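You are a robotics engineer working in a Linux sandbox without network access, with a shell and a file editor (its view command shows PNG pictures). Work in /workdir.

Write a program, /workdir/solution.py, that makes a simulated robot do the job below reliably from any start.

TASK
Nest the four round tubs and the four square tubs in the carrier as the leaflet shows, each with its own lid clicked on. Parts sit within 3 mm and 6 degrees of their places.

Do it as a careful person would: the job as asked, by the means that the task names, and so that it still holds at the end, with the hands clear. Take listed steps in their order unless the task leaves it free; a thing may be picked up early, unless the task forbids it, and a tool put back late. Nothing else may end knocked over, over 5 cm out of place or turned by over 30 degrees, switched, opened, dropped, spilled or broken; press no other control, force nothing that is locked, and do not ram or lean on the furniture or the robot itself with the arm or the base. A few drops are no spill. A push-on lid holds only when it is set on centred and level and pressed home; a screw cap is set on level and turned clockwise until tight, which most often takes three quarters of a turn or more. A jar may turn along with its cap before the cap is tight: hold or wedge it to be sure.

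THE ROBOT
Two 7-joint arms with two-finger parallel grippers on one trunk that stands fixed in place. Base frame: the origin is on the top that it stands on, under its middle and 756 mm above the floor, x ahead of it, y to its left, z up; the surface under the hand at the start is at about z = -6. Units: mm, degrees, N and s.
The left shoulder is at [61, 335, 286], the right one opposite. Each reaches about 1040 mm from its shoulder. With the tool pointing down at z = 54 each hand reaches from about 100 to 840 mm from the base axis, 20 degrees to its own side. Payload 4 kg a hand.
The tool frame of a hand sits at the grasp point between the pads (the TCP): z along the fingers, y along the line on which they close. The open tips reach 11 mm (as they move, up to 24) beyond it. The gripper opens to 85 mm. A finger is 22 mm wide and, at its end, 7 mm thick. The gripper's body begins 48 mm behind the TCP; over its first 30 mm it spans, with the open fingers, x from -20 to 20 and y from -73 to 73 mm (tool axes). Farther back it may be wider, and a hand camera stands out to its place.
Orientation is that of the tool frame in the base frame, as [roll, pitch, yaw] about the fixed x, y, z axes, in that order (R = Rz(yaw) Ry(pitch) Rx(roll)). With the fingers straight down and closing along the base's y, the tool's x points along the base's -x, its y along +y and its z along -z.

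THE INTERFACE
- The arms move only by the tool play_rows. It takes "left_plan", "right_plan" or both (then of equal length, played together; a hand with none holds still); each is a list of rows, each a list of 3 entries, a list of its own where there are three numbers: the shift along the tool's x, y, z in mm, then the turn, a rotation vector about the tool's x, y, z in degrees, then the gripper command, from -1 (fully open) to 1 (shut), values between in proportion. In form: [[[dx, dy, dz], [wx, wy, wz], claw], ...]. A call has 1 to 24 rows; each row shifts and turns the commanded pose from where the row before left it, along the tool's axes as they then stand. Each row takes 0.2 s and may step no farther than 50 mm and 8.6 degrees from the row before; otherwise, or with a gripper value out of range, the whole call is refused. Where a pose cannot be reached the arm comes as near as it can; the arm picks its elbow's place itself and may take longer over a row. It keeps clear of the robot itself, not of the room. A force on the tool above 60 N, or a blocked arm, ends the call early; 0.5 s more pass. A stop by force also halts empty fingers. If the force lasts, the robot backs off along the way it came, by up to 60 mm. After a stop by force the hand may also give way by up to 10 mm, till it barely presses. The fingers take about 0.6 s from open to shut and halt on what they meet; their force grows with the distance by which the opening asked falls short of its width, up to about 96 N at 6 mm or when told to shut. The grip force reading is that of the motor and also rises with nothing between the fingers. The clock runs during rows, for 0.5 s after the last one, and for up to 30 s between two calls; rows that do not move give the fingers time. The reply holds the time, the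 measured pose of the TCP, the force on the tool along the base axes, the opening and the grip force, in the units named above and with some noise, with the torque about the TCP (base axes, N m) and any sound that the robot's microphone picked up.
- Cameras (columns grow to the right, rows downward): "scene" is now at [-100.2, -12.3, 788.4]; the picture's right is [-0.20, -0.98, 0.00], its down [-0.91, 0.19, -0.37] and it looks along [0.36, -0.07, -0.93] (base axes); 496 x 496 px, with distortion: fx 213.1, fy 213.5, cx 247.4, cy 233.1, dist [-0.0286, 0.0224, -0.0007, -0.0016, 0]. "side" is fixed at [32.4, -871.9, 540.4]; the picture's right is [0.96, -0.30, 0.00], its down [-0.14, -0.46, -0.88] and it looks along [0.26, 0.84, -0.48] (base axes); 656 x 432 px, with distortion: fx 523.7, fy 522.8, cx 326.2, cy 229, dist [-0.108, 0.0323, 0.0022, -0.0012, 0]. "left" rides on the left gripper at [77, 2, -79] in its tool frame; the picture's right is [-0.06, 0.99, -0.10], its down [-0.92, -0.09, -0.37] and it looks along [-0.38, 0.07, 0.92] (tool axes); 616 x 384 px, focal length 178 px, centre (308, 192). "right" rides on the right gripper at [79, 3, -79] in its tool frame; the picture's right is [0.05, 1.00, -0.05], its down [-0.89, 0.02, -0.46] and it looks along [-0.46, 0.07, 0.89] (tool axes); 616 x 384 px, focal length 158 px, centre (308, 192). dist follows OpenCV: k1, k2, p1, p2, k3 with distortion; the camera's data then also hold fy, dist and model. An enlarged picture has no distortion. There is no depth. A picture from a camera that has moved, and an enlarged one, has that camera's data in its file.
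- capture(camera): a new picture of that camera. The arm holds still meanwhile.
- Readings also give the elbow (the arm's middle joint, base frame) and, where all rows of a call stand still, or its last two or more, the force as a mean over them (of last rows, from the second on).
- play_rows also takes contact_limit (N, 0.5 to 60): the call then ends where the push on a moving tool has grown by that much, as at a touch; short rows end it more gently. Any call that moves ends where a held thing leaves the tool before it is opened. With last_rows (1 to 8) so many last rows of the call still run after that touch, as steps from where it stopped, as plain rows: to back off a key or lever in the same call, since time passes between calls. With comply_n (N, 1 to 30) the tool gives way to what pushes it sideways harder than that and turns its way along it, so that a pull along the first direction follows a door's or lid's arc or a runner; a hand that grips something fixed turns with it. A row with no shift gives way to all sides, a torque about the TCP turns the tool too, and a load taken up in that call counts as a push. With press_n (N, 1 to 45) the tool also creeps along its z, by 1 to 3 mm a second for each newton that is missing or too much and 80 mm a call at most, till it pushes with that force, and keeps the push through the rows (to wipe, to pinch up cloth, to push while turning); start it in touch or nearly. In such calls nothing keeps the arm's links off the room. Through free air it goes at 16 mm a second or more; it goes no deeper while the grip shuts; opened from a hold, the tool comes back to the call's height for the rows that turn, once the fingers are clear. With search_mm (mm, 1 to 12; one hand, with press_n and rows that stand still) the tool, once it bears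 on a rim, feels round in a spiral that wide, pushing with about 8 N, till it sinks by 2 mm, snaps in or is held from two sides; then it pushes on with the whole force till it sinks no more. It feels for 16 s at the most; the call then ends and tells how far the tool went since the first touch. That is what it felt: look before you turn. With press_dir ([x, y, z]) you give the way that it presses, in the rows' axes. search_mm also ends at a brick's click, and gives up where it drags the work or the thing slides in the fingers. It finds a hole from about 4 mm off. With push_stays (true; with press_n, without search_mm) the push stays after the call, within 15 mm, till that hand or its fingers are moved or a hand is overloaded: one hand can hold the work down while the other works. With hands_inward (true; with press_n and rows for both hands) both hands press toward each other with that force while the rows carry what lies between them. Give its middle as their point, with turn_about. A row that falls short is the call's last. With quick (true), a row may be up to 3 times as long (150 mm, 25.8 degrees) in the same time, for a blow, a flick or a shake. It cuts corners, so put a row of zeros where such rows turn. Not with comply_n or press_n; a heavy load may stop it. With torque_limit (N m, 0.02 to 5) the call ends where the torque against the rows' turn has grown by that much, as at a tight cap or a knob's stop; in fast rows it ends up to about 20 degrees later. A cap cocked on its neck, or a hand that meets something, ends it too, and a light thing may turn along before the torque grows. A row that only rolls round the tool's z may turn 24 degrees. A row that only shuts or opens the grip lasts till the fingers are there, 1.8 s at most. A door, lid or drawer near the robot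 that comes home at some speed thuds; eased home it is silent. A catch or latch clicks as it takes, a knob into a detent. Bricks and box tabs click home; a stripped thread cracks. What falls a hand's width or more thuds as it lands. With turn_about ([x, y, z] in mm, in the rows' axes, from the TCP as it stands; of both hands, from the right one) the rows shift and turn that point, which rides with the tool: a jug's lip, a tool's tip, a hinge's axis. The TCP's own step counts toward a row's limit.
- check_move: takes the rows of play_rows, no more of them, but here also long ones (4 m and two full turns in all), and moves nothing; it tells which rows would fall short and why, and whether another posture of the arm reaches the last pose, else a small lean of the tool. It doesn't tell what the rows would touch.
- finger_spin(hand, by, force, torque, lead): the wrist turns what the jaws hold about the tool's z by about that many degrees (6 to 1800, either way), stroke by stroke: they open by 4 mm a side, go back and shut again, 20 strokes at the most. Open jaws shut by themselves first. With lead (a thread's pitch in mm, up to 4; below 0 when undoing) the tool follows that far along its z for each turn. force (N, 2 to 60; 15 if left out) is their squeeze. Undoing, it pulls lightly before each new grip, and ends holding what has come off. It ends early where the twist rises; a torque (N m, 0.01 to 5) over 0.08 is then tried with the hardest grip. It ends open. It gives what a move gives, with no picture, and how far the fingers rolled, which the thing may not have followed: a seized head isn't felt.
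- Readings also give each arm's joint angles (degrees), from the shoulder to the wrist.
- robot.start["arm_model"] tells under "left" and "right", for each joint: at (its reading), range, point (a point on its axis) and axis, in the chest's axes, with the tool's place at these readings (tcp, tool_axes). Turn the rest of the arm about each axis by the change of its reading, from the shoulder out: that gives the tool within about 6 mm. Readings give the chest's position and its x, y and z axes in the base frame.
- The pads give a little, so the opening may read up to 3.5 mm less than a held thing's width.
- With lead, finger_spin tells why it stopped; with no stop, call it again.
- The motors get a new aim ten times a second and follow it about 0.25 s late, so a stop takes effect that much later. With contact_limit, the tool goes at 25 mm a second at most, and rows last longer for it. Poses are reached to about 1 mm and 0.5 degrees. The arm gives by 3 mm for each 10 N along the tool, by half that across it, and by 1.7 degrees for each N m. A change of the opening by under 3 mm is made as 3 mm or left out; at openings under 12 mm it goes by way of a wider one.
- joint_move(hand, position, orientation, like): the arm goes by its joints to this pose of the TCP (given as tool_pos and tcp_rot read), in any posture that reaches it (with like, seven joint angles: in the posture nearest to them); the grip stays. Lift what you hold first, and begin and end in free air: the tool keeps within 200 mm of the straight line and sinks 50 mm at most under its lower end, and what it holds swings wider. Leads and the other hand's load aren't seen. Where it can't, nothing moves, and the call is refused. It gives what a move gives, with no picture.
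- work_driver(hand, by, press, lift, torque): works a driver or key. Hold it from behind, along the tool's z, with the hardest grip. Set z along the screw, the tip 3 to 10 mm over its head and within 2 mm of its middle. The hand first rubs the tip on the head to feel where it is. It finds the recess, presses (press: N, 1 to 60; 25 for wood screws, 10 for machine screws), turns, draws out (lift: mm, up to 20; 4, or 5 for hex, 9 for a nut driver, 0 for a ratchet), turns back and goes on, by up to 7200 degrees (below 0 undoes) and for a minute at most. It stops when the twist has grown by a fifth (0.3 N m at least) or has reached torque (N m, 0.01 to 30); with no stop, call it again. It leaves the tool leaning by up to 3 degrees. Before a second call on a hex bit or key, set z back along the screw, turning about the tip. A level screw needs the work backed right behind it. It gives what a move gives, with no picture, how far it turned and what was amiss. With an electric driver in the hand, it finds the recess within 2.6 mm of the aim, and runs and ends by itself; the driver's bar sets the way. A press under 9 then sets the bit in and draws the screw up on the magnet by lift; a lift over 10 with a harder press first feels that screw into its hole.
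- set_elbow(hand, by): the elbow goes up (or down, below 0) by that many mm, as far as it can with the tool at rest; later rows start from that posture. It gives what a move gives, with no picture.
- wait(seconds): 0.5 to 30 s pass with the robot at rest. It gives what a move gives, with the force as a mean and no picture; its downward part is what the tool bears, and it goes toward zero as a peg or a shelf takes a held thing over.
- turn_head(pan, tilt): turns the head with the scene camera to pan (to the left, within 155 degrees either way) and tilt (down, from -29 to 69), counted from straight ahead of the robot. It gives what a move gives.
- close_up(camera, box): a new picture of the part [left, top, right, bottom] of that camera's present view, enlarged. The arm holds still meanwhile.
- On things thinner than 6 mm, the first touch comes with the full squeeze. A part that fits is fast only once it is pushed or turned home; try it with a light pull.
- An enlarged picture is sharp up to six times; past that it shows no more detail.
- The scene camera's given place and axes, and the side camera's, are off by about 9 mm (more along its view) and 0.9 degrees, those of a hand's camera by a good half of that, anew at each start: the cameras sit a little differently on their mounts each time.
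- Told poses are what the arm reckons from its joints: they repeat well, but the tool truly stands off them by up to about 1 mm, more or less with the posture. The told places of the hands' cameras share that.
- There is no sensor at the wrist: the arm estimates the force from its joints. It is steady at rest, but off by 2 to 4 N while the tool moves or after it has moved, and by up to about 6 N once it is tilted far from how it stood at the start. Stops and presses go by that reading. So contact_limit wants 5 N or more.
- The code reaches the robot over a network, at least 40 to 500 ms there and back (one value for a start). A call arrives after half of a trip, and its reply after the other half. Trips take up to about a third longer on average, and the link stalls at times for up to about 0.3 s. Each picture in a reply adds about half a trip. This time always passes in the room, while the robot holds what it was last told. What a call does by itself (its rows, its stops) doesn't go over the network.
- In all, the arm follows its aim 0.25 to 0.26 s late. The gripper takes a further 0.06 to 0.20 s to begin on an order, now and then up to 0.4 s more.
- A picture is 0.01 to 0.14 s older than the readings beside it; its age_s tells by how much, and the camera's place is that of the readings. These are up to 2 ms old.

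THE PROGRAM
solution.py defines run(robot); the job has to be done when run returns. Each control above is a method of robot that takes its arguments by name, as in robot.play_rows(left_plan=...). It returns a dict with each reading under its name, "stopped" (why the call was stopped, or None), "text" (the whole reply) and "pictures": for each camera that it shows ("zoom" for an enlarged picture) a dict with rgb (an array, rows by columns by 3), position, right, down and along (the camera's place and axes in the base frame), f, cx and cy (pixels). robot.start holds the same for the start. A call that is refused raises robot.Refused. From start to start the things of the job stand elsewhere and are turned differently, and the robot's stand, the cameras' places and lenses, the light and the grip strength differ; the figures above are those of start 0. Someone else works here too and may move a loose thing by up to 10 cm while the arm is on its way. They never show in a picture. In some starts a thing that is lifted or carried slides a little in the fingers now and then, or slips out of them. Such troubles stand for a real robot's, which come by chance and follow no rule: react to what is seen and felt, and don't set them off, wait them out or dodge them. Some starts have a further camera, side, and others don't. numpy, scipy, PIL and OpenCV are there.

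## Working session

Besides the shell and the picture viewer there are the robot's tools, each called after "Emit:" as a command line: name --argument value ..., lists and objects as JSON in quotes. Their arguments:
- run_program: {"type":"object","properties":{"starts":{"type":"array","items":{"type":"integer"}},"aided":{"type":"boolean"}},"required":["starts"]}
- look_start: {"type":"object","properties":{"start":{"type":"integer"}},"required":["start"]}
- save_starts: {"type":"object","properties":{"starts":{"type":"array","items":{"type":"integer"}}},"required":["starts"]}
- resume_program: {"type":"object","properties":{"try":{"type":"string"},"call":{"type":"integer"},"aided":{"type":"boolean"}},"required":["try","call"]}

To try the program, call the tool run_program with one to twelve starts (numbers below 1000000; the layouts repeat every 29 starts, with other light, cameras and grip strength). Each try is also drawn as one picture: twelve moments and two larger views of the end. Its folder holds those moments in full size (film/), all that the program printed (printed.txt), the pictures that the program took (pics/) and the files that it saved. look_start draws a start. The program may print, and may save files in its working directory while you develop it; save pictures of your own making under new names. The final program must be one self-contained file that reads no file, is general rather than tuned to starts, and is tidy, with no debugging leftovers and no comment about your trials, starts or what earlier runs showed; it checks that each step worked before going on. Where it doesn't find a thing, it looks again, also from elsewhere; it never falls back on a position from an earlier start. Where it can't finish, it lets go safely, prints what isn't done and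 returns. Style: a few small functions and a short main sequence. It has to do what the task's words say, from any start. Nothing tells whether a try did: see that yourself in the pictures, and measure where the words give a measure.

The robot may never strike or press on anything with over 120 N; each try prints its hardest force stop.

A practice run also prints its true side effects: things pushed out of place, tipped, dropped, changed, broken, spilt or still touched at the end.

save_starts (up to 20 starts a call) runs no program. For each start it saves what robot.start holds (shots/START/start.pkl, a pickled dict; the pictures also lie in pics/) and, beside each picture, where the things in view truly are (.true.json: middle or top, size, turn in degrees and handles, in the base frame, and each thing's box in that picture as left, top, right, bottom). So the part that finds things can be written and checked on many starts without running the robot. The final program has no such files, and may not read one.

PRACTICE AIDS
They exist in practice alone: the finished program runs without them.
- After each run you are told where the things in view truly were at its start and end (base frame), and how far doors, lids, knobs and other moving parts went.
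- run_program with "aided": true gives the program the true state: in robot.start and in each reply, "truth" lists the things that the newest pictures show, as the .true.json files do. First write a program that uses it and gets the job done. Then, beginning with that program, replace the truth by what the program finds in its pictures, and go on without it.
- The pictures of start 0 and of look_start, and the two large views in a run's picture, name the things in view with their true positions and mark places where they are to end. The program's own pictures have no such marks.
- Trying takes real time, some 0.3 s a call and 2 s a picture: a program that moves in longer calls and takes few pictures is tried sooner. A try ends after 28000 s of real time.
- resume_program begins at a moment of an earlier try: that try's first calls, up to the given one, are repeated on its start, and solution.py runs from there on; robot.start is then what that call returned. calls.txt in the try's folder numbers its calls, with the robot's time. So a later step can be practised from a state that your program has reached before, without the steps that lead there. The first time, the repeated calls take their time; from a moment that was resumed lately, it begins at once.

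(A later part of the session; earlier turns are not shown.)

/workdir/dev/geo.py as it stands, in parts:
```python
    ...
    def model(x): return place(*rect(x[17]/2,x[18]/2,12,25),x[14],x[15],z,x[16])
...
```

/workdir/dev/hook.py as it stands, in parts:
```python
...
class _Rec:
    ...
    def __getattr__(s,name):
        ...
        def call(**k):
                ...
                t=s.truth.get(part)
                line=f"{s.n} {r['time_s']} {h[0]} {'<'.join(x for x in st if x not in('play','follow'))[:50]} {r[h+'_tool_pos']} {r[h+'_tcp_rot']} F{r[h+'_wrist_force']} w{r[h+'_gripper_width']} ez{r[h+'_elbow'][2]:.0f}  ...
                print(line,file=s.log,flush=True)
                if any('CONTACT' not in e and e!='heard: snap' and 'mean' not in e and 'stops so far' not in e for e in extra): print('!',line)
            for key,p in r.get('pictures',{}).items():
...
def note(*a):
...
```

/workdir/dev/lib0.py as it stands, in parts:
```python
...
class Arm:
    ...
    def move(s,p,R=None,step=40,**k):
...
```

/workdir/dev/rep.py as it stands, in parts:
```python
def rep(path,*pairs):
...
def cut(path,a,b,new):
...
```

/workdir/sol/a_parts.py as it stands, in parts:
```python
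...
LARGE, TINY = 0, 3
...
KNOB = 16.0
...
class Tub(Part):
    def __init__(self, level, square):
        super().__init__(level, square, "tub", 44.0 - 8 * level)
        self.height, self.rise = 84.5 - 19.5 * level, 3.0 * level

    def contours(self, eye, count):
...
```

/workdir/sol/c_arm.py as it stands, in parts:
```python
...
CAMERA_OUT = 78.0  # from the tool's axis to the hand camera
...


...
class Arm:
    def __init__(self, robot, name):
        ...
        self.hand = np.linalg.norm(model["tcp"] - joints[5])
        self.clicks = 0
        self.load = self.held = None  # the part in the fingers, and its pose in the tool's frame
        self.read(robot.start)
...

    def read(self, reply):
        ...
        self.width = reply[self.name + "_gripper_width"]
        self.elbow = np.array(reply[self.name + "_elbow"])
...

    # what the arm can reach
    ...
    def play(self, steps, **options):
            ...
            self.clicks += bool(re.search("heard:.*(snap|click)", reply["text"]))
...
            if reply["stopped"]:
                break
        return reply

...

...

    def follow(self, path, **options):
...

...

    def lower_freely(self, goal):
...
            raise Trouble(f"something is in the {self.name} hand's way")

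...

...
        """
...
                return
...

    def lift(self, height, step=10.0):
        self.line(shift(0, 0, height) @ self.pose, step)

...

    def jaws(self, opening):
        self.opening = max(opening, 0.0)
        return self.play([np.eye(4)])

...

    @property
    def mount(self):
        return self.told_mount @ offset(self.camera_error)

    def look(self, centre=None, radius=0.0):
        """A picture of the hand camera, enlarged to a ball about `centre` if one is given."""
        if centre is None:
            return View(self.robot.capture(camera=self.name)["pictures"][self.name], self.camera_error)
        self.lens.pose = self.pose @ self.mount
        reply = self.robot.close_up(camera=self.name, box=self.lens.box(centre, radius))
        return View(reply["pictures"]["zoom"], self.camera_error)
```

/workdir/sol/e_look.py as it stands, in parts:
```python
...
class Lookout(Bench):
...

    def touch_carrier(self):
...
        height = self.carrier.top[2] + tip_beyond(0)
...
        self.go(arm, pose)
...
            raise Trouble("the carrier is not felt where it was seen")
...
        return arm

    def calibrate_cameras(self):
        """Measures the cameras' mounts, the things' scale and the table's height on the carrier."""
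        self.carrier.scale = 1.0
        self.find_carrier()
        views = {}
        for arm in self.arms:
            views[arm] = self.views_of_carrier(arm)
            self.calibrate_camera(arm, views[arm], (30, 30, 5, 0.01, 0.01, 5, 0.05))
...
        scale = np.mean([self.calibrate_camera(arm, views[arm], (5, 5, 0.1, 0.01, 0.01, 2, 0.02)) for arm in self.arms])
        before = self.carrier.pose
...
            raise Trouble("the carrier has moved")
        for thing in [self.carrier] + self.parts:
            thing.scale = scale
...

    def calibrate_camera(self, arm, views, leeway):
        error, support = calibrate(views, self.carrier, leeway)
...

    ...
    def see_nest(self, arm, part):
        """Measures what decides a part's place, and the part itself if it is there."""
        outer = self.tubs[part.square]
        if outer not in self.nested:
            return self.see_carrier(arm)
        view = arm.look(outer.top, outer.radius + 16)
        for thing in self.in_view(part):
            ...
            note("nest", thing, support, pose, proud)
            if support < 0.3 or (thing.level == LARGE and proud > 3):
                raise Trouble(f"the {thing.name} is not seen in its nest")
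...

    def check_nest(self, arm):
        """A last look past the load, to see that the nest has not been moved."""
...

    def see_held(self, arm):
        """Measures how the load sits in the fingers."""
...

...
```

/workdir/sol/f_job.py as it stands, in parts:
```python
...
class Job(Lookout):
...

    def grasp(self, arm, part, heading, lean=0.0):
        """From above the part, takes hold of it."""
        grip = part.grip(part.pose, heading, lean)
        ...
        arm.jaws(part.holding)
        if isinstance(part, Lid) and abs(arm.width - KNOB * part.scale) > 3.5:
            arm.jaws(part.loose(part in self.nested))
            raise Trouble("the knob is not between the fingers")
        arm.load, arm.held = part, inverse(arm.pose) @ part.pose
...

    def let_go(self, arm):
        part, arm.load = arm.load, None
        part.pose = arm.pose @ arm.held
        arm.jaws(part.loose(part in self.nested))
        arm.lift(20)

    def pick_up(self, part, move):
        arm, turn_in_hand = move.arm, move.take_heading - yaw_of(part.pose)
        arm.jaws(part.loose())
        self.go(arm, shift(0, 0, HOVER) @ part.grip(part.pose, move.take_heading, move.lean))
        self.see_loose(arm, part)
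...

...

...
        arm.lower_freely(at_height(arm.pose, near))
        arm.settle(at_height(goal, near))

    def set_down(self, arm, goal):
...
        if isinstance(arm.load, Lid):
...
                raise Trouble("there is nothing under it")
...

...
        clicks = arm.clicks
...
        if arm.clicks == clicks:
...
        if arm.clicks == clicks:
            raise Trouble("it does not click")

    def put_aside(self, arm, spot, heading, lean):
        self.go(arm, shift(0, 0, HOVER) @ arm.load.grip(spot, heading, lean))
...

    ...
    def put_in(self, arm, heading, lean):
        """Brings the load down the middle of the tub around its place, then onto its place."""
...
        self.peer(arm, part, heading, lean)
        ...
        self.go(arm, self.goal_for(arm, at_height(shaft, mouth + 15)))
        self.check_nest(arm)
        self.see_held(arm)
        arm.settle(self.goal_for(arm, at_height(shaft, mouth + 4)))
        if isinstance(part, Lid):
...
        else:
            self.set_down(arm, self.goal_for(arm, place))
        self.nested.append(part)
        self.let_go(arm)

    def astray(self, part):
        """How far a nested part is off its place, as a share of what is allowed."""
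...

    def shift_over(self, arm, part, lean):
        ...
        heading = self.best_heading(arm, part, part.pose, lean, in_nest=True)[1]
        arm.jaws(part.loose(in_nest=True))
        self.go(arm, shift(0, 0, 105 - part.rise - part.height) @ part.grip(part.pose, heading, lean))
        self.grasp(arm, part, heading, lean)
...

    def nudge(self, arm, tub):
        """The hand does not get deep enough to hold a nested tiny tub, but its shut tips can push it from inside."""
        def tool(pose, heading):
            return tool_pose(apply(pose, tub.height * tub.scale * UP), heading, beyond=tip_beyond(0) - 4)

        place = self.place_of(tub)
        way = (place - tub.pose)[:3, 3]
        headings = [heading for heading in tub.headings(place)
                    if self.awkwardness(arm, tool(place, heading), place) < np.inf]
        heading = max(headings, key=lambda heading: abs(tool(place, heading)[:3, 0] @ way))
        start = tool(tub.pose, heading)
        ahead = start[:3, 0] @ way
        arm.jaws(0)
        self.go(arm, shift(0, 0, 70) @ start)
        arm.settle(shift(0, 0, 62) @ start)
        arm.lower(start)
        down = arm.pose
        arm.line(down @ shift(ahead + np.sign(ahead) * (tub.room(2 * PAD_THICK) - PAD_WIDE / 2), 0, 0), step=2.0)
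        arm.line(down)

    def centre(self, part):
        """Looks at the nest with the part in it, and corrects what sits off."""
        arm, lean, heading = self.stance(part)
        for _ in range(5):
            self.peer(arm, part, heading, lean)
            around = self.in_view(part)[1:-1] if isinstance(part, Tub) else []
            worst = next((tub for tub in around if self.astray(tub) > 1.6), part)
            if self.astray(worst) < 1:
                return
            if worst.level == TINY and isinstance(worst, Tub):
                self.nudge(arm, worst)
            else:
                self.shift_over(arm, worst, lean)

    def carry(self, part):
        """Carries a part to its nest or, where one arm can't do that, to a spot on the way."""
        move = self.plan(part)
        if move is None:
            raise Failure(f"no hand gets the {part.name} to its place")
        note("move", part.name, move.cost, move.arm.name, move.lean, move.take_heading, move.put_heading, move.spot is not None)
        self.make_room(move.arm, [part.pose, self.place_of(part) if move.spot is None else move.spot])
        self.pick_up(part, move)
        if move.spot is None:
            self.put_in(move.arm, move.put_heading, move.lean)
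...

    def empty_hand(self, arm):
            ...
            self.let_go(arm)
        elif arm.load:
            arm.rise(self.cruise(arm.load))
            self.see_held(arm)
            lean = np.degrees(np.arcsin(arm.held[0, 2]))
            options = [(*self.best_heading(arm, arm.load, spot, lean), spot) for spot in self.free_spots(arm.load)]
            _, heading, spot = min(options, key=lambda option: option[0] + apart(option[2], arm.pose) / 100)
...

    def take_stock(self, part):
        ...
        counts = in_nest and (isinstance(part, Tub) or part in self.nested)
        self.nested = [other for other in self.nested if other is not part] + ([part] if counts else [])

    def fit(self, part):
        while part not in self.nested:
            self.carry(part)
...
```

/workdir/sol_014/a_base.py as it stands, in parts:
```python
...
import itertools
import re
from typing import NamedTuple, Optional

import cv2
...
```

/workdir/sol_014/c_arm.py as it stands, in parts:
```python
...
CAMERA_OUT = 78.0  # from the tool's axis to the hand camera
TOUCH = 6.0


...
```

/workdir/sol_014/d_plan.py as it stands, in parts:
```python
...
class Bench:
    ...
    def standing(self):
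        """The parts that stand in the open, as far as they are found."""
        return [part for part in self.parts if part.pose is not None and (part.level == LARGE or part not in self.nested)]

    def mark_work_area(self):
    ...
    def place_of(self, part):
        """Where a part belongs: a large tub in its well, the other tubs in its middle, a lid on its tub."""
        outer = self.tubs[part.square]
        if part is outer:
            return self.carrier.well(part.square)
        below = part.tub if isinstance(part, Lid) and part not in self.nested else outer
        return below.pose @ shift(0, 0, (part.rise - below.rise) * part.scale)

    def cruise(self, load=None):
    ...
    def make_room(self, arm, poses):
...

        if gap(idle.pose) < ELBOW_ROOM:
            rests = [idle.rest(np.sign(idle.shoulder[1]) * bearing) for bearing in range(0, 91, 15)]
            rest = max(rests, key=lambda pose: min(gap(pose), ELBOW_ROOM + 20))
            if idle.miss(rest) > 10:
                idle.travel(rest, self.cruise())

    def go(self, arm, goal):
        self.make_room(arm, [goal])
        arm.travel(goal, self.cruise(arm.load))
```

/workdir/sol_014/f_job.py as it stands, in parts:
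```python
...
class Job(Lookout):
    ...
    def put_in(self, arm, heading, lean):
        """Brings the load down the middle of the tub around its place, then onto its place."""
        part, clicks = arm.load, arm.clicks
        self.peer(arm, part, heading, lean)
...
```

```bash
cd /workdir && PYTHONPATH=dev python3 - <<'E'
from rep import *
cut('e_look.py','    def touch_carrier(self):','    def calibrate_camera(self, arm','''    def touch_carrier(self):
        """Feels the height of the bridge between the wells, and so the table's. Gives the arm that did it."""
        height = self.carrier.top[2] + tip_beyond(0)
        options = [(*self.vantage(arm, self.carrier.top, height + 35, ALL_ROUND, back=0), arm) for arm in self.arms]
        pose, _, arm = min(options, key=lambda option: option[1] + apart(option[0], self.carrier.pose))
        self.go(arm, pose)
        if not arm.feel_down(at_height(pose, height - 25), step=2.0):
            raise Trouble("the carrier is not felt where it was seen")
        self.carrier.pose = shift(0, 0, arm.pose[2, 3] - height) @ self.carrier.pose
        arm.rise(arm.pose[2, 3] + 115)
        return arm

    def calibrate_cameras(self):
        """Measures the cameras' mounts, the things' scale and the table's height on the carrier."""
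        self.carrier.scale = 1.0
        self.find_carrier()
        views = {}
        for arm in self.arms:
            views[arm] = self.views_of_carrier(arm)
            self.calibrate_camera(arm, views[arm], (30, 30, 5, 0.01, 0.01, 5, 0.05))
        feeler = self.touch_carrier()
        scale = np.mean([self.calibrate_camera(arm, views[arm], (5, 5, 0.1, 0.01, 0.01, 2, 0.02)) for arm in self.arms])
        before = self.carrier.pose
        self.see_carrier(feeler)
        if apart(self.carrier.pose, before) > 4:
            raise Trouble("the carrier has moved")
        for thing in [self.carrier] + self.parts:
            thing.scale = scale
        self.table, self.tray = before[2, 3], before[2, 3] + 21

''')
rep('c_arm.py',
'''    def lower_freely(self, goal):
        """Goes down to a pose that ought to be free. A single stop may be noise in the force reading."""
        if self.lower(goal) > 1.5 and self.lower(goal) > 1.5:
''','''    def feel_down(self, goal, step=5.0):
        """Like `lower`, but tries twice: a single stop may be noise in the force reading."""
        left = self.lower(goal, step)
        return self.lower(goal, step) if left > 1.5 else left

    def lower_freely(self, goal):
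        """Goes down to a pose that ought to be free."""
        if self.feel_down(goal) > 1.5:
''',
'''        self.elbow = np.array(reply[self.name + "_elbow"])
''','''        self.elbow = np.array(reply[self.name + "_elbow"])
        self.joints = reply[self.name + "_joint angles"]
        self.push = reply[self.name + "_wrist_force"][2]
''',
'''            if reply["stopped"]:
                break
        return reply
''','''            self.mind_load(reply)
            if reply["stopped"]:
                break
        return reply

    def holds_knob(self, lid):
        return abs(self.width - KNOB * lid.scale) < 3.5

    def mind_load(self, reply):
        """Keeps the load's pose up to date, and notices when it is lost."""
        if self.load:
            if "left the tool" in reply["text"] or (isinstance(self.load, Lid) and not self.holds_knob(self.load)):
                self.load = None
                raise Trouble("it slipped out of the fingers")
            self.load.pose = self.pose @ self.held
''',
'''    def lift(self, height, step=10.0):
''','''    def press_until_click(self, lowest, highest):
        """Pushes down harder and harder, as long as the tool stays between two heights, then eases off.

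        Under load the arm gives way outward, which would drag the work along: the steps make up for it.
        """
        start, free, clicks = self.pose, self.push, self.clicks
        way = GIVE_OUTWARD * unit((self.shoulder - start[:3, 3]) * [1, 1, 0]) - UP
        asked = np.zeros(3)
        while (self.clicks == clicks and self.push - free < HARDEST_PRESS
               and lowest < self.pose[2, 3] < highest and asked[2] > -45):
            step = 3.0 * way + 0.5 * (start - self.pose)[:3, 3] * [1, 1, 0]
            if self.play([shift(*step @ start[:3, :3])])["stopped"]:
                return
            asked += step
        eased = np.append(asked[:2], asked[2] - (self.pose - start)[2, 3])
        self.play([shift(*-eased / 2 @ start[:3, :3])] * 2)

    def lift(self, height, step=10.0):
''',
'''TOUCH = 6.0
''','''TOUCH, HARDEST_PRESS = 6.0, 44.0
GIVE_OUTWARD = 0.24  # for each mm that the arm gives upward
''')
cut('f_job.py','    def set_down(self, arm, goal):','    def put_aside(','''    def aim_above(self, arm, goal):
        """Lowers the load straight to just above its goal, and lines it up there."""
        near = max(goal[2, 3] + (9 if isinstance(arm.load, Lid) else 3), self.deepest(arm.load, goal, arm.opening))
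        arm.lower_freely(at_height(arm.pose, near))
        arm.settle(at_height(goal, near))

    def set_down(self, arm, goal):
        """Sets a lid down by feel, and a tub as deep as the hand fits."""
        self.aim_above(arm, goal)
        lowest = max(goal[2, 3] - 0.5, self.deepest(arm.load, goal, arm.opening))
        if isinstance(arm.load, Lid):
            if not arm.lower(shift(0, 0, -8) @ goal, step=2.0):
                raise Trouble("there is nothing under it")
        elif lowest < arm.pose[2, 3] - 1:
            arm.lower(at_height(goal, lowest), step=2.0)

    def click_on(self, arm, goal):
        """Sets the held lid on its tub and presses it home."""
        clicks = arm.clicks
        self.aim_above(arm, goal)
        arm.lower_freely(shift(0, 0, 2) @ goal)
        if arm.clicks == clicks:
            arm.press_until_click(goal[2, 3] - 5, goal[2, 3] + 4)
        note("down", arm.load.name, arm.pose[:3, 3] - goal[:3, 3])
        if arm.clicks == clicks:
            raise Trouble("it does not click")

''')
cut('f_job.py','        self.set_down(arm, self.goal_for(arm, place))','    def astray(','''        if isinstance(part, Lid):
            self.click_on(arm, self.goal_for(arm, place))
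        else:
            self.set_down(arm, self.goal_for(arm, place))
        self.nested.append(part)
        self.let_go(arm)

''')
rep('f_job.py','part, clicks = arm.load, arm.clicks','part = arm.load')
E
dev/build.sh
```

```text
1366 solution.py
```

```bash
cd /workdir && PYTHONPATH=dev python3 - <<'E'
from rep import *
rep('a_base.py','import re\n','import re\nfrom contextlib import suppress\n')
rep('c_arm.py','''        self.clicks = 0
''','''        self.swing_sense = model["axis"][0][2]
        self.clicks = 0
''',
'''    def jaws(self, opening):
''','''    @property
    def wound(self):
        """How far the upper arm has rolled about itself. It grows with use, and leads the shoulder to its stop."""
        return abs(self.joints[2])

    def unwind(self):
        """With the hand at a rest, rolls the upper arm back, if there is room for that."""
        position = self.pose[:3, 3].tolist()
        angles = Rotation.from_matrix(self.pose[:3, :3]).as_euler("xyz", degrees=True).tolist()
        like = [float(self.swing_sense * self.bearing(position)), 0, 0, self.joints[3], 0, self.joints[5], 0]
        with suppress(self.robot.Refused):
            self.read(self.robot.joint_move(hand=self.name, position=position, orientation=angles, like=like))

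    def jaws(self, opening):
''')
rep('d_plan.py','''        return [part for part in self.parts if part.pose is not None and (part.level == LARGE or part not in self.nested)]
''','''        hidden = [arm.load for arm in self.arms] + [part for part in self.nested if part.level != LARGE]
        return [part for part in self.parts if part.pose is not None and part not in hidden]

    def walled_in(self, part, pose):
        """Whether a part at a pose is within its large tub's walls."""
        outer = self.tubs[part.square]
        return part is not outer and outer in self.nested and apart(outer.pose, pose) < 20
''',
'''        if gap(idle.pose) < ELBOW_ROOM:
            rests = [idle.rest(np.sign(idle.shoulder[1]) * bearing) for bearing in range(0, 91, 15)]
            rest = max(rests, key=lambda pose: min(gap(pose), ELBOW_ROOM + 20))
            if idle.miss(rest) > 10:
                idle.travel(rest, self.cruise())
''','''        if gap(idle.pose) < ELBOW_ROOM:
            rests = [idle.rest(np.sign(idle.shoulder[1]) * bearing) for bearing in range(0, 91, 15)]
            rest = max(rests, key=lambda pose: min(gap(pose), ELBOW_ROOM + 20))
            if idle.miss(rest) > 10:
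                idle.travel(rest, self.cruise())
                idle.unwind()
''',
'''        arm.travel(goal, self.cruise(arm.load))
''','''        arm.travel(goal, self.cruise(arm.load))

    def limber_up(self, arm):
        """Unwinds an empty arm that needs it."""
        if arm.wound > 70:
            self.go(arm, arm.rest(arm.bearing(arm.pose[:3, 3])))
            arm.unwind()
''',
'''        """Where a part belongs: a large tub in its well, the other tubs in its middle, a lid on its tub."""
        outer = self.tubs[part.square]
        if part is outer:
            return self.carrier.well(part.square)
        below = part.tub if isinstance(part, Lid) and part not in self.nested else outer
        return below.pose @ shift(0, 0, (part.rise - below.rise) * part.scale)
''','''        """Where a part belongs: a large tub in its well, a loose lid on its tub, the rest in the large tub's middle."""
        outer = self.tubs[part.square]
        if part is outer:
            return self.carrier.well(part.square)
        if isinstance(part, Lid) and part not in self.nested:
            return part.tub.pose @ shift(0, 0, (part.rise - part.tub.rise) * part.scale)
        return shift(*-part.tub.core, part.rise * part.scale) @ outer.pose
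''')
rep('a_parts.py','''        self.height, self.rise = 84.5 - 19.5 * level, 3.0 * level
''','''        self.tub, self.height, self.rise = self, 84.5 - 19.5 * level, 3.0 * level
        self.core = np.zeros(2)  # from its axis to the common middle of itself and what it contains
''')
rep('f_job.py','''        outer = self.tubs[part.square]
        if part is outer or outer not in self.nested or apart(outer.pose, tool) > 20:
            return -np.inf
''','''        if not self.walled_in(part, tool):
            return -np.inf
        outer = self.tubs[part.square]
''',
'''        if isinstance(part, Lid) and abs(arm.width - KNOB * part.scale) > 3.5:
            arm.jaws(part.loose(part in self.nested))
''','''        if isinstance(part, Lid) and not arm.holds_knob(part):
            self.loosen(arm, part)
''',
'''    def grasp(self, arm, part, heading, lean=0.0):
''','''    def loosen(self, arm, part):
        arm.jaws(part.loose(self.walled_in(part, part.pose)))

    def grasp(self, arm, part, heading, lean=0.0):
''',
'''        part.pose = arm.pose @ arm.held
        arm.jaws(part.loose(part in self.nested))
''','''        self.loosen(arm, part)
''',
'''        arm.jaws(part.loose())
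''','''        self.loosen(arm, part)
''',
'''        arm.jaws(part.loose(in_nest=True))
''','''        self.loosen(arm, part)
''',
'''        self.pick_up(part, move)
''','''        self.limber_up(move.arm)
        self.pick_up(part, move)
''',
'''            if arm.load:
                arm.lower(at_height(arm.pose, self.table))
                self.let_go(arm)
            arm.rise(self.table + 260)
''','''            with suppress(Trouble, Failure):
                self.empty_hand(arm)
            with suppress(Trouble):
                if arm.load and arm.feel_down(arm.within_reach(at_height(arm.pose, self.table))):
                    self.let_go(arm)
                arm.rise(self.table + 260)
''')
cut('f_job.py','    def nudge(self, arm, tub):','    def carry(','''    def nudge(self, arm, tub):
        """Pushes a nested tub from inside with the finger tips, which straddle the knob of a lid within it."""
        def tool(pose, heading):
            return tool_pose(apply(pose, tub.height * tub.scale * UP), heading, beyond=tip_beyond(opening) - 4)

        place, opening = self.place_of(tub), 0 if tub.level == TINY else KNOB * tub.scale + 7
        way = (place - tub.pose)[:3, 3]
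        heading = min(tub.headings(tub.pose), key=lambda heading: (
            self.awkwardness(arm, tool(place, heading), place) == np.inf, -abs(tool(place, heading)[:3, 0] @ way)))
        start = tool(tub.pose, heading)
        ahead, slack = start[:3, 0] @ way, tub.room(opening + 2 * PAD_THICK) - PAD_WIDE / 2
        arm.jaws(opening)
        self.go(arm, shift(0, 0, 70) @ start)
        arm.settle(shift(0, 0, 62) @ start)
        arm.lower(start)
        down = arm.pose
        arm.line(down @ shift(ahead + np.sign(ahead) * slack, 0, 0), step=2.0)
        arm.line(down)

    def set_right(self, arm, part, lean):
        """The hand does not get deep enough to hold a nested tiny tub, nor a tub with a lid in it."""
        lidded = any(isinstance(other, Lid) and other.square == part.square for other in self.nested)
        if isinstance(part, Tub) and (part.level == TINY or lidded):
            self.nudge(arm, part)
        else:
            self.shift_over(arm, part, lean)

    def centre(self, part):
        """Looks at the nest with the part in it, and corrects what sits off."""
        arm, lean, heading = self.stance(part)
        self.peer(arm, part, heading, lean)
        around = self.in_view(part)[1:-1]
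        for _ in range(4):
            worst = next((tub for tub in around if isinstance(part, Tub) and self.astray(tub) > 1.4), part)
            if self.astray(worst) > 1:
                self.set_right(arm, worst, lean)
                self.peer(arm, part, heading, lean)
        if around and isinstance(part, Lid):
            around[-1].core = ((part.pose - around[-1].pose)[:2, 3] + part.tub.core) / 2

''')
rep('f_job.py','''        self.nested = [other for other in self.nested if other is not part] + ([part] if counts else [])
''','''        self.nested = [other for other in self.nested if other is not part] + ([part] if counts else [])
        if isinstance(part, Lid) and part.level != LARGE and not self.walled_in(part, part.pose):
            self.centre(part.tub)
''','''        self.check_nest(arm)
''','''        self.check_nest(arm, part)
''')
cut('e_look.py','    def check_nest(self, arm):','    def see_held(','''    def check_nest(self, arm, part):
        """A last look past the load, to see that the nest is still there. The wider lids hide too much of it."""
        if isinstance(part, Tub) or part.level > 1:
            thing = self.carrier if part.level == LARGE else self.tubs[part.square]
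            pose, support = find(arm.look(thing.top, thing.radius + 16), thing, thing.pose, 14, swing=4)
            note("check", thing, support, apart(pose, thing.pose), pose)
            if support < 0.15 or apart(pose, thing.pose) > 4:
                raise Trouble("the nest is not where it was")

''')
rep('e_look.py','if support < 0.3 or (thing.level == LARGE and proud > 3):','if support < 0.24 or (thing.level == LARGE and proud > 3):')
E
python3 - <<'E'
p='/workdir/dev/hook.py'; s=open(p).read()
s=s.replace("q7 {r[h+'_joint angles'][6]:.0f}","q {'/'.join('%.0f'%q for q in r[h+'_joint angles'])}")
s=s.replace("print('!',line)","s.bang=getattr(s,'__dict__').get('bang',0)+1; s.bang<5 and print('!',s.n,h[0],st[2:4],str(extra)[-110:])")
open(p,'w').write(s)
p='/workdir/dev/log.py'; s=open(p).read(); s=s.replace(r"q7 \S+",r"q \S+"); open(p,'w').write(s)
E
dev/build.sh; grep -h -E "^# [0-9]+ nest" runs/014_*/moves.txt | awk '{k=$4" "$5" "$6; if(!(k in m)||$7<m[k])m[k]=$7; s[k]+=$7;n[k]++} END{for(k in m)print k,m[k],s[k]/n[k]}' | sort
```

```text
1411 solution.py
large round lid 0.60 0.745
large round tub 0.47 0.669792
large square lid 0.60 0.691667
large square tub 0.44 0.64243
medium round lid 0.43 0.65125
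medium round tub 0.40 0.63831
medium square lid 0.42 0.67
medium square tub 0.32 0.619359
small round lid 0.59 0.6975
small round tub 0.34 0.690222
small square lid 0.53 0.675455
small square tub 0.55 0.692889
tiny round lid 0.49 0.713636
tiny round tub 0.29 0.407333
tiny square lid 0.48 0.667273
tiny square tub 0.30 0.416
```

```bash
cd /workdir && timeout 500 python3 dev/offline.py 3 13 && python3 -m pyflakes solution.py 2>&1 | head
```

```text
3 r r l r l l r r r r r r-6>l r r r t3
13 r l r r r l r l+18>l l l-6>r r l+6>r l r-6>r r t5
python3.13: No module named pyflakes
```

Emit:
run_program --starts '[1,2,3,4,7,8,11,12]' --aided true

```text
start 1: the program ran to its end; ended at 1091 s after 698 calls; force stops 0; side effects: none; picture: runs/015_start1/film.png
truly, at the start (base frame, mm): tub carrier middle [325.0, 194.0, 6.0], turned 90.0 degrees; tiny round tub middle [362.0, -187.0, 28.0], turned -143.0 degrees; small round tub middle [395.0, 17.0, 38.0], turned -126.0 degrees; medium round tub middle [291.0, 8.0, 48.0], turned -68.0 degrees; large round tub middle [193.0, -10.0, 58.0], turned -52.0 degrees; tiny square tub middle [467.0, 665.0, 28.0], turned 154.0 degrees; small square tub middle [483.0, 477.0, 38.0], turned -123.0 degrees; medium square tub middle [376.0, 469.0, 48.0], turned -131.0 degrees; large square tub middle [269.0, 473.0, 58.0], turned -4.0 degrees; tiny round lid middle [375.0, 669.0, 25.0], turned 90.0 degrees; small round lid middle [474.0, 584.0, 25.0], turned 63.0 degrees; medium round lid middle [295.0, -100.0, 25.0], turned 104.0 degrees; large round lid middle [172.0, -119.0, 25.0], turned 61.0 degrees; tiny square lid middle [288.0, -213.0, 25.0], turned 34.0 degrees; small square lid middle [387.0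, -112.0, 25.0], turned -171.0 degrees; medium square lid middle [377.0, 581.0, 25.0], turned 177.0 degrees
truly, at the end (base frame, mm): tub carrier middle [325.0, 194.0, 6.0], turned 90.0 degrees; tiny round tub middle [324.0, 135.0, 21.0], turned -100.0 degrees; small round tub middle [326.0, 135.0, 28.0], turned -142.0 degrees; medium round tub middle [326.0, 136.0, 35.0], turned -68.0 degrees; large round tub middle [326.0, 135.0, 42.0], turned -52.0 degrees; tiny square tub middle [324.0, 254.0, 21.0], turned 90.0 degrees; small square tub middle [326.0, 256.0, 28.0], turned 91.0 degrees; medium square tub middle [325.0, 255.0, 35.0], turned -180.0 degrees; large square tub middle [325.0, 255.0, 42.0], turned 1.0 degrees; tiny round lid middle [291.0, 9.0, 25.0], turned 75.0 degrees; small round lid middle [474.0, 584.0, 25.0], turned 63.0 degrees; medium round lid middle [295.0, -100.0, 25.0], turned 104.0 degrees; large round lid middle [172.0, -119.0, 25.0], turned 61.0 degrees; tiny square lid middle [324.0, 254.0, 39.0], turned 90.0 degrees; small square lid middle [387.0, -112.0, 25.0], turned -171.0 degrees; medium square lid middle [377.0, 581.0, 25.0], turned 177.0 degrees
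tiny round lid: it does not click
tiny round lid: it does not click
tiny round lid: it does not click
tiny round lid: it does not click
tiny round lid: it does not click
tiny round lid: it does not click
Stopped, tiny round lid: too many mishaps. Not done: tiny round lid, small square lid, small round lid, medium square lid, medium round lid, large square lid, large round lid
END 1.6 295.4z-65 2.5 235.6z-48 1.6 474.3z-31 1.6 129.3z-14 0.7 0.7 330.8z-48a-3 2.0 371.5z-31a9 1.0 1.0
real 1127 cpu 38 pics 174

start 2: the program ran to its end; ended at 1254 s after 793 calls; force stops 0; side effects: none; picture: runs/015_start2/film.png
truly, at the start (base frame, mm): tub carrier middle [286.0, 257.0, 8.0], turned -19.0 degrees; tiny round tub middle [351.0, -165.0, 32.0], turned -31.0 degrees; small round tub middle [151.0, 465.0, 42.0], turned -36.0 degrees; medium round tub middle [227.0, 486.0, 51.0], turned -63.0 degrees; large round tub middle [355.0, 522.0, 61.0], turned 144.0 degrees; tiny square tub middle [222.0, 681.0, 32.0], turned 93.0 degrees; small square tub middle [199.0, 4.0, 42.0], turned 11.0 degrees; medium square tub middle [306.0, 16.0, 51.0], turned -123.0 degrees; large square tub middle [426.0, 42.0, 61.0], turned 105.0 degrees; tiny round lid middle [109.0, 653.0, 29.0], turned 172.0 degrees; small round lid middle [247.0, -72.0, 29.0], turned -34.0 degrees; medium round lid middle [333.0, -84.0, 29.0], turned 24.0 degrees; large round lid middle [313.0, 659.0, 29.0], turned 64.0 degrees; tiny square lid middle [268.0, -156.0, 29.0], turned 40.0 degrees; small square lid middle [129.0, 546.0, 29.0], turned 80.0 degrees; medium square lid middle [217.0, 575.0, 29.0], turned 3.0 degrees
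truly, at the end (base frame, mm): tub carrier middle [286.0, 257.0, 8.0], turned -19.0 degrees; tiny round tub middle [228.0, 276.0, 23.0], turned 54.0 degrees; small round tub middle [229.0, 275.0, 30.0], turned -101.0 degrees; medium round tub middle [230.0, 275.0, 37.0], turned -97.0 degrees; large round tub middle [230.0, 276.0, 44.0], turned 140.0 degrees; tiny square tub middle [344.0, 240.0, 23.0], turned 70.0 degrees; small square tub middle [343.0, 238.0, 30.0], turned 71.0 degrees; medium square tub middle [343.0, 237.0, 37.0], turned -108.0 degrees; large square tub middle [342.0, 239.0, 44.0], turned 161.0 degrees; tiny round lid middle [228.0, 276.0, 41.0], turned 133.0 degrees; small round lid middle [229.0, 275.0, 57.0], turned 22.0 degrees; medium round lid middle [230.0, 275.0, 74.0], turned 50.0 degrees; large round lid middle [230.0, 276.0, 91.0], turned 46.0 degrees; tiny square lid middle [344.0, 240.0, 40.0], turned -20.0 degrees; small square lid middle [343.0, 238.0, 57.0], turned -19.0 degrees; medium square lid middle [343.0, 237.0, 74.0], turned -108.0 degrees
tiny round lid: it is not where it was
END 0.3 0.3 1.2 1.2 1.7 1.7 2.2 2.2 1.2 1.4 1.4 1.2 1.2 3.1 3.1
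real 1267 cpu 55 pics 182

start 3: the program ran to its end; ended at 1077 s after 706 calls; force stops 0; side effects: none; picture: runs/015_start3/film.png
truly, at the start (base frame, mm): tub carrier middle [278.0, -30.0, 9.0], turned 161.0 degrees; tiny round tub middle [318.0, -434.0, 31.0], turned -157.0 degrees; small round tub middle [231.0, 149.0, 41.0], turned -106.0 degrees; medium round tub middle [312.0, 150.0, 52.0], turned -172.0 degrees; large round tub middle [419.0, 173.0, 62.0], turned -32.0 degrees; tiny square tub middle [328.0, 317.0, 31.0], turned -100.0 degrees; small square tub middle [284.0, -277.0, 41.0], turned -6.0 degrees; medium square tub middle [386.0, -271.0, 52.0], turned 93.0 degrees; large square tub middle [485.0, -254.0, 62.0], turned 99.0 degrees; tiny round lid middle [197.0, 318.0, 29.0], turned -177.0 degrees; small round lid middle [221.0, 228.0, 29.0], turned -73.0 degrees; medium round lid middle [307.0, 243.0, 29.0], turned -88.0 degrees; large round lid middle [517.0, -368.0, 29.0], turned 169.0 degrees; tiny square lid middle [423.0, -444.0, 29.0], turned -16.0 degrees; small square lid middle [274.0, -363.0, 29.0], turned 79.0 degrees; medium square lid middle [395.0, -365.0, 29.0], turned 99.0 degrees
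truly, at the end (base frame, mm): tub carrier middle [278.0, -30.0, 9.0], turned 161.0 degrees; tiny round tub middle [337.0, -50.0, 25.0], turned 139.0 degrees; small round tub middle [337.0, -50.0, 32.0], turned -96.0 degrees; medium round tub middle [338.0, -50.0, 40.0], turned 168.0 degrees; large round tub middle [336.0, -51.0, 47.0], turned -52.0 degrees; tiny square tub middle [222.0, -12.0, 25.0], turned 70.0 degrees; small square tub middle [222.0, -11.0, 32.0], turned 71.0 degrees; medium square tub middle [222.0, -11.0, 39.0], turned 161.0 degrees; large square tub middle [221.0, -10.0, 47.0], turned 161.0 degrees; tiny round lid middle [337.0, -50.0, 43.0], turned -152.0 degrees; small round lid middle [337.0, -50.0, 60.0], turned -124.0 degrees; medium round lid middle [338.0, -50.0, 78.0], turned -124.0 degrees; large round lid middle [336.0, -51.0, 95.0], turned 179.0 degrees; tiny square lid middle [222.0, -12.0, 43.0], turned -110.0 degrees; small square lid middle [221.0, -11.0, 60.0], turned 71.0 degrees; medium square lid middle [222.0, -11.0, 78.0], turned 160.0 degrees
tiny round tub: the tiny round tub is not seen in its nest
END 1.2 1.2 2.3 2.3 1.3 1.3 1.3 1.3 0.7 1.9 1.9 1.9 1.1 2.6 2.6
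real 1076 cpu 44 pics 170

start 4: the program ran to its end; ended at 1013 s after 846 calls; force stops 0; side effects: none; picture: runs/015_start4/film.png
truly, at the start (base frame, mm): tub carrier middle [265.0, 275.0, 2.0], turned -114.0 degrees; tiny round tub middle [305.0, 664.0, 23.0], turned -111.0 degrees; small round tub middle [182.0, 470.0, 32.0], turned -34.0 degrees; medium round tub middle [268.0, 468.0, 41.0], turned -166.0 degrees; large round tub middle [376.0, 468.0, 50.0], turned -28.0 degrees; tiny square tub middle [142.0, -100.0, 23.0], turned 39.0 degrees; small square tub middle [187.0, 73.0, 32.0], turned 47.0 degrees; medium square tub middle [276.0, 44.0, 41.0], turned 157.0 degrees; large square tub middle [385.0, 31.0, 50.0], turned 9.0 degrees; tiny round lid middle [279.0, -133.0, 21.0], turned -75.0 degrees; small round lid middle [160.0, 587.0, 21.0], turned -132.0 degrees; medium round lid middle [259.0, -38.0, 21.0], turned 72.0 degrees; large round lid middle [371.0, 606.0, 21.0], turned 141.0 degrees; tiny square lid middle [211.0, 658.0, 21.0], turned -141.0 degrees; small square lid middle [157.0, -14.0, 21.0], turned 76.0 degrees; medium square lid middle [279.0, 579.0, 21.0], turned 115.0 degrees
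truly, at the end (base frame, mm): tub carrier middle [265.0, 276.0, 2.0], turned -114.0 degrees; tiny round tub middle [286.0, 327.0, 16.0], turned -136.0 degrees; small round tub middle [286.0, 328.0, 22.0], turned -148.0 degrees; medium round tub middle [287.0, 327.0, 28.0], turned 112.0 degrees; large round tub middle [287.0, 326.0, 35.0], turned -6.0 degrees; tiny square tub middle [243.0, 229.0, 16.0], turned 66.0 degrees; small square tub middle [244.0, 229.0, 22.0], turned 66.0 degrees; medium square tub middle [244.0, 229.0, 28.0], turned 156.0 degrees; large square tub middle [244.0, 228.0, 34.0], turned 66.0 degrees; tiny round lid middle [286.0, 327.0, 31.0], turned -52.0 degrees; small round lid middle [286.0, 328.0, 47.0], turned 72.0 degrees; medium round lid middle [287.0, 327.0, 62.0], turned 111.0 degrees; large round lid middle [287.0, 326.0, 77.0], turned -32.0 degrees; tiny square lid middle [243.0, 229.0, 31.0], turned 156.0 degrees; small square lid middle [244.0, 229.0, 47.0], turned 66.0 degrees; medium square lid middle [244.0, 229.0, 62.0], turned 66.0 degrees
medium round tub: it is not where it was
END 1.0 1.0 2.0 2.0 3.1 3.1 2.1 2.1 1.3 2.2 2.2 2.2 2.2 2.0 2.0
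real 1105 cpu 52 pics 183

start 7: the program crashed; ended at 174 s after 115 calls; force stops 0; side effects: nest square large is still touched; picture: runs/015_start7/film.png
truly, at the start (base frame, mm): tub carrier middle [324.0, 226.0, 12.0], turned 173.0 degrees; tiny round tub middle [404.0, 648.0, 35.0], turned -12.0 degrees; small round tub middle [290.0, 410.0, 45.0], turned -129.0 degrees; medium round tub middle [391.0, 444.0, 55.0], turned -125.0 degrees; large round tub middle [484.0, 411.0, 66.0], turned 159.0 degrees; tiny square tub middle [305.0, 623.0, 35.0], turned -92.0 degrees; small square tub middle [198.0, 39.0, 45.0], turned -111.0 degrees; medium square tub middle [292.0, 43.0, 55.0], turned 179.0 degrees; large square tub middle [392.0, 45.0, 66.0], turned 90.0 degrees; tiny round lid middle [296.0, -159.0, 32.0], turned -34.0 degrees; small round lid middle [195.0, -40.0, 32.0], turned -131.0 degrees; medium round lid middle [298.0, -55.0, 32.0], turned 175.0 degrees; large round lid middle [399.0, -94.0, 32.0], turned 106.0 degrees; tiny square lid middle [226.0, -163.0, 32.0], turned 55.0 degrees; small square lid middle [292.0, 543.0, 32.0], turned 85.0 degrees; medium square lid middle [395.0, 540.0, 32.0], turned 90.0 degrees
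truly, at the end (base frame, mm): tub carrier middle [324.0, 226.0, 12.0], turned 173.0 degrees; tiny round tub middle [404.0, 648.0, 35.0], turned -12.0 degrees; small round tub middle [290.0, 410.0, 45.0], turned -129.0 degrees; medium round tub middle [391.0, 444.0, 55.0], turned -125.0 degrees; large round tub middle [384.0, 219.0, 49.0], turned 123.0 degrees; tiny square tub middle [305.0, 623.0, 35.0], turned -92.0 degrees; small square tub middle [198.0, 39.0, 45.0], turned -111.0 degrees; medium square tub middle [292.0, 43.0, 55.0], turned 179.0 degrees; large square tub middle [262.0, 234.0, 190.0], turned 83.0 degrees; tiny round lid middle [296.0, -159.0, 32.0], turned -34.0 degrees; small round lid middle [195.0, -40.0, 32.0], turned -131.0 degrees; medium round lid middle [298.0, -55.0, 32.0], turned 175.0 degrees; large round lid middle [399.0, -94.0, 32.0], turned 106.0 degrees; tiny square lid middle [226.0, -163.0, 32.0], turned 55.0 degrees; small square lid middle [292.0, 543.0, 32.0], turned 85.0 degrees; medium square lid middle [395.0, 540.0, 32.0], turned 90.0 degrees
over()
    ~~~~~~~^^
  File "solution.py", line 1346, in <lambda>
    persist(part.name, lambda: job.fit(part), lambda: job.take_stock(part))
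                                                      ~~~~~~~~~~~~~~^^^^^^
  File "solution.py", line 1292, in take_stock
    persist(part.name, lambda: self.empty_hand(arm))
    ~~~~~~~^^^^^^^^^^^^^^^^^^^^^^^^^^^^^^^^^^^^^^^^^
  File "solution.py", line 1330, in persist
    return step()
  File "solution.py", line 1292, in <lambda>
    persist(part.name, lambda: self.empty_hand(arm))
                               ~~~~~~~~~~~~~~~^^^^^
  File "solution.py", line 1286, in empty_hand
    _, heading, spot = min(options, key=lambda option: option[0] + apart(option[2], arm.pose) / 100)
                       ~~~^^^^^^^^^^^^^^^^^^^^^^^^^^^^^^^^^^^^^^^^^^^^^^^^^^^^^^^^^^^^^^^^^^^^^^^^^^
ValueError: min() iterable argument is empty

END 1.0 312.8z-66 225.6z13 287.0z-48 213.7z11 320.7z-31 429.9z8 387.8z-13 1.3z141 192.6z13a6 333.7z-48a7 205.1z11a-14 310.9z-31 391.8z8a5 398.2z-13a-28
real 190 cpu 21 pics 42
Traceback (most recent call last):
  File "solution.py", line 1399, in run
    try: _run(_R)
         ~~~~^^^^
  File "solution.py", line 1346, in run
    persist(part.name, lambda: job.fit(part), lambda: job.take_stock(part))
    ~~~~~~~^^^^^^^^^^^^^^^^^^^^^^^^^^^^^^^^^^^^^^^^^^^^^^^^^^^^^^^^^^^^^^^^
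  File "solution.py", line 1329, in persist
    recover()
    ~~~~~~~^^
  File "solution.py", line 1346, in <lambda>
    persist(part.name, lambda: job.fit(part), lambda: job.take_stock(part))
                                                      ~~~~~~~~~~~~~~^^^^^^
  File "solution.py", line 1292, in take_stock
    persist(part.name, lambda: self.empty_hand(arm))
    ~~~~~~~^^^^^^^^^^^^^^^^^^^^^^^^^^^^^^^^^^^^^^^^^
  File "solution.py", line 1330, in persist
    return step()
  File "solution.py", line 1292, in <lambda>
    persist(part.name, lambda: self.empty_hand(arm))
                               ~~~~~~~~~~~~~~~^^^^^
  File "solution.py", line 1286, in empty_hand
    _, heading, spot = min(options, key=lambda option: option[0] + apart(option[2], arm.pose) / 100)
                       ~~~^^^^^^^^^^^^^^^^^^^^^^^^^^^^^^^^^^^^^^^^^^^^^^^^^^^^^^^^^^^^^^^^^^^^^^^^^^
ValueError: min() iterable argument is empty

start 8: the program ran to its end; ended at 815 s after 730 calls; force stops 0; side effects: none; picture: runs/015_start8/film.png
truly, at the start (base frame, mm): tub carrier middle [329.0, -77.0, 4.0], turned 143.0 degrees; tiny round tub middle [350.0, 329.0, 25.0], turned -149.0 degrees; small round tub middle [278.0, 127.0, 34.0], turned -176.0 degrees; medium round tub middle [348.0, 158.0, 43.0], turned -91.0 degrees; large round tub middle [464.0, 165.0, 52.0], turned -49.0 degrees; tiny square tub middle [256.0, -505.0, 25.0], turned 14.0 degrees; small square tub middle [249.0, -343.0, 34.0], turned 71.0 degrees; medium square tub middle [334.0, -330.0, 43.0], turned 178.0 degrees; large square tub middle [463.0, -353.0, 52.0], turned -97.0 degrees; tiny round lid middle [254.0, 342.0, 23.0], turned 29.0 degrees; small round lid middle [238.0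, 242.0, 23.0], turned 2.0 degrees; medium round lid middle [336.0, -440.0, 23.0], turned 142.0 degrees; large round lid middle [445.0, -483.0, 23.0], turned -123.0 degrees; tiny square lid middle [365.0, -531.0, 23.0], turned -159.0 degrees; small square lid middle [232.0, -429.0, 23.0], turned 161.0 degrees; medium square lid middle [346.0, 254.0, 23.0], turned -98.0 degrees
truly, at the end (base frame, mm): tub carrier middle [329.0, -77.0, 4.0], turned 143.0 degrees; tiny round tub middle [372.0, -110.0, 18.0], turned -140.0 degrees; small round tub middle [372.0, -110.0, 24.0], turned 177.0 degrees; medium round tub middle [374.0, -110.0, 30.0], turned -111.0 degrees; large round tub middle [373.0, -109.0, 37.0], turned -56.0 degrees; tiny square tub middle [288.0, -44.0, 18.0], turned 144.0 degrees; small square tub middle [288.0, -44.0, 24.0], turned 144.0 degrees; medium square tub middle [288.0, -44.0, 30.0], turned 144.0 degrees; large square tub middle [286.0, -44.0, 37.0], turned -37.0 degrees; tiny round lid middle [372.0, -110.0, 33.0], turned 23.0 degrees; small round lid middle [372.0, -110.0, 49.0], turned -79.0 degrees; medium round lid middle [374.0, -110.0, 64.0], turned -164.0 degrees; large round lid middle [373.0, -109.0, 80.0], turned -114.0 degrees; tiny square lid middle [288.0, -44.0, 33.0], turned 144.0 degrees; small square lid middle [288.0, -44.0, 49.0], turned -126.0 degrees; medium square lid middle [288.0, -44.0, 64.0], turned -126.0 degrees
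medium square lid: something is in the right hand's way
END 1.0 1.0 2.0 2.0 0.5 0.5 0.5 0.5 0.5 2.1 2.1 2.1 2.1 2.1 2.1
real 877 cpu 37 pics 171

start 11: the program ran to its end; ended at 843 s after 628 calls; force stops 0; side effects: none; picture: runs/015_start11/film.png
truly, at the start (base frame, mm): tub carrier middle [348.0, 14.0, 8.0], turned -90.0 degrees; tiny round tub middle [312.0, 440.0, 30.0], turned 117.0 degrees; small round tub middle [445.0, -173.0, 39.0], turned -76.0 degrees; medium round tub middle [365.0, -175.0, 48.0], turned 140.0 degrees; large round tub middle [243.0, 237.0, 57.0], turned 46.0 degrees; tiny square tub middle [357.0, -374.0, 30.0], turned 102.0 degrees; small square tub middle [418.0, 233.0, 39.0], turned -61.0 degrees; medium square tub middle [330.0, 242.0, 48.0], turned 1.0 degrees; large square tub middle [244.0, -194.0, 57.0], turned -15.0 degrees; tiny round lid middle [440.0, -343.0, 27.0], turned 44.0 degrees; small round lid middle [452.0, -259.0, 27.0], turned 155.0 degrees; medium round lid middle [343.0, 331.0, 27.0], turned 1.0 degrees; large round lid middle [226.0, -323.0, 27.0], turned 156.0 degrees; tiny square lid middle [412.0, 435.0, 27.0], turned -99.0 degrees; small square lid middle [429.0, 334.0, 27.0], turned -122.0 degrees; medium square lid middle [348.0, -292.0, 27.0], turned -173.0 degrees
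truly, at the end (base frame, mm): tub carrier middle [348.0, 14.0, 8.0], turned -90.0 degrees; tiny round tub middle [349.0, 68.0, 22.0], turned -144.0 degrees; small round tub middle [348.0, 66.0, 28.0], turned -17.0 degrees; medium round tub middle [349.0, 66.0, 34.0], turned -175.0 degrees; large round tub middle [348.0, 67.0, 41.0], turned 31.0 degrees; tiny square tub middle [349.0, -40.0, 22.0], turned 180.0 degrees; small square tub middle [349.0, -41.0, 28.0], turned 180.0 degrees; medium square tub middle [349.0, -41.0, 34.0], turned -90.0 degrees; large square tub middle [349.0, -41.0, 41.0], turned 0.0 degrees; tiny round lid middle [349.0, 68.0, 38.0], turned 38.0 degrees; small round lid middle [348.0, 66.0, 53.0], turned 169.0 degrees; medium round lid middle [349.0, 66.0, 68.0], turned -44.0 degrees; large round lid middle [348.0, 67.0, 84.0], turned 171.0 degrees; tiny square lid middle [349.0, -40.0, 38.0], turned -91.0 degrees; small square lid middle [349.0, -41.0, 53.0], turned 90.0 degrees; medium square lid middle [349.0, -41.0, 68.0], turned -180.0 degrees
END 1.4 1.4 2.6 2.6 2.4 2.4 1.1 1.1 1.1 1.1 1.1 1.1 1.1 1.1 1.1
real 874 cpu 35 pics 153

start 12: the program ran to its end; ended at 1134 s after 837 calls; force stops 1, the hardest at 76 N; side effects: none; picture: runs/015_start12/film.png
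truly, at the start (base frame, mm): tub carrier middle [295.0, 269.0, 7.0], turned -51.0 degrees; tiny round tub middle [136.0, 684.0, 29.0], turned 149.0 degrees; small round tub middle [150.0, 469.0, 38.0], turned 114.0 degrees; medium round tub middle [255.0, 487.0, 48.0], turned -54.0 degrees; large round tub middle [363.0, 502.0, 58.0], turned 6.0 degrees; tiny square tub middle [264.0, 705.0, 29.0], turned 153.0 degrees; small square tub middle [210.0, 22.0, 38.0], turned 122.0 degrees; medium square tub middle [296.0, 26.0, 48.0], turned -80.0 degrees; large square tub middle [411.0, 16.0, 58.0], turned 2.0 degrees; tiny round lid middle [320.0, -184.0, 26.0], turned -71.0 degrees; small round lid middle [130.0, 593.0, 26.0], turned -166.0 degrees; medium round lid middle [292.0, -72.0, 26.0], turned 116.0 degrees; large round lid middle [352.0, 645.0, 26.0], turned -132.0 degrees; tiny square lid middle [193.0, -173.0, 26.0], turned -75.0 degrees; small square lid middle [197.0, -69.0, 26.0], turned 146.0 degrees; medium square lid middle [250.0, 600.0, 26.0], turned -67.0 degrees
truly, at the end (base frame, mm): tub carrier middle [295.0, 269.0, 7.0], turned -51.0 degrees; tiny round tub middle [259.0, 313.0, 22.0], turned 159.0 degrees; small round tub middle [260.0, 313.0, 29.0], turned 48.0 degrees; medium round tub middle [260.0, 314.0, 36.0], turned -105.0 degrees; large round tub middle [258.0, 314.0, 42.0], turned -61.0 degrees; tiny square tub middle [333.0, 222.0, 22.0], turned 130.0 degrees; small square tub middle [333.0, 222.0, 29.0], turned 130.0 degrees; medium square tub middle [335.0, 223.0, 36.0], turned -50.0 degrees; large square tub middle [333.0, 224.0, 42.0], turned 40.0 degrees; tiny round lid middle [259.0, 313.0, 39.0], turned 14.0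 degrees; small round lid middle [260.0, 313.0, 56.0], turned 98.0 degrees; medium round lid middle [260.0, 314.0, 73.0], turned 140.0 degrees; large round lid middle [258.0, 314.0, 89.0], turned 88.0 degrees; tiny square lid middle [333.0, 222.0, 39.0], turned -140.0 degrees; small square lid middle [333.0, 222.0, 56.0], turned 130.0 degrees; medium square lid middle [335.0, 223.0, 73.0], turned -140.0 degrees
! 469 r ['go', 'pick_up']  passed its limit at 76 N (the readings are from after the stop); the commanded pose is now the measured one']
tiny round lid: the right hand was stopped in row 12 (right hand): the force on the tool passed its limit at 76 N (the readings are from after the stop); the commanded pose is now the measured one
END 0.9 0.9 2.3 2.3 2.8 2.8 2.2 2.2 1.2 2.9 2.9 1.4 1.4 1.4 1.4
real 1173 cpu 54 pics 180
```

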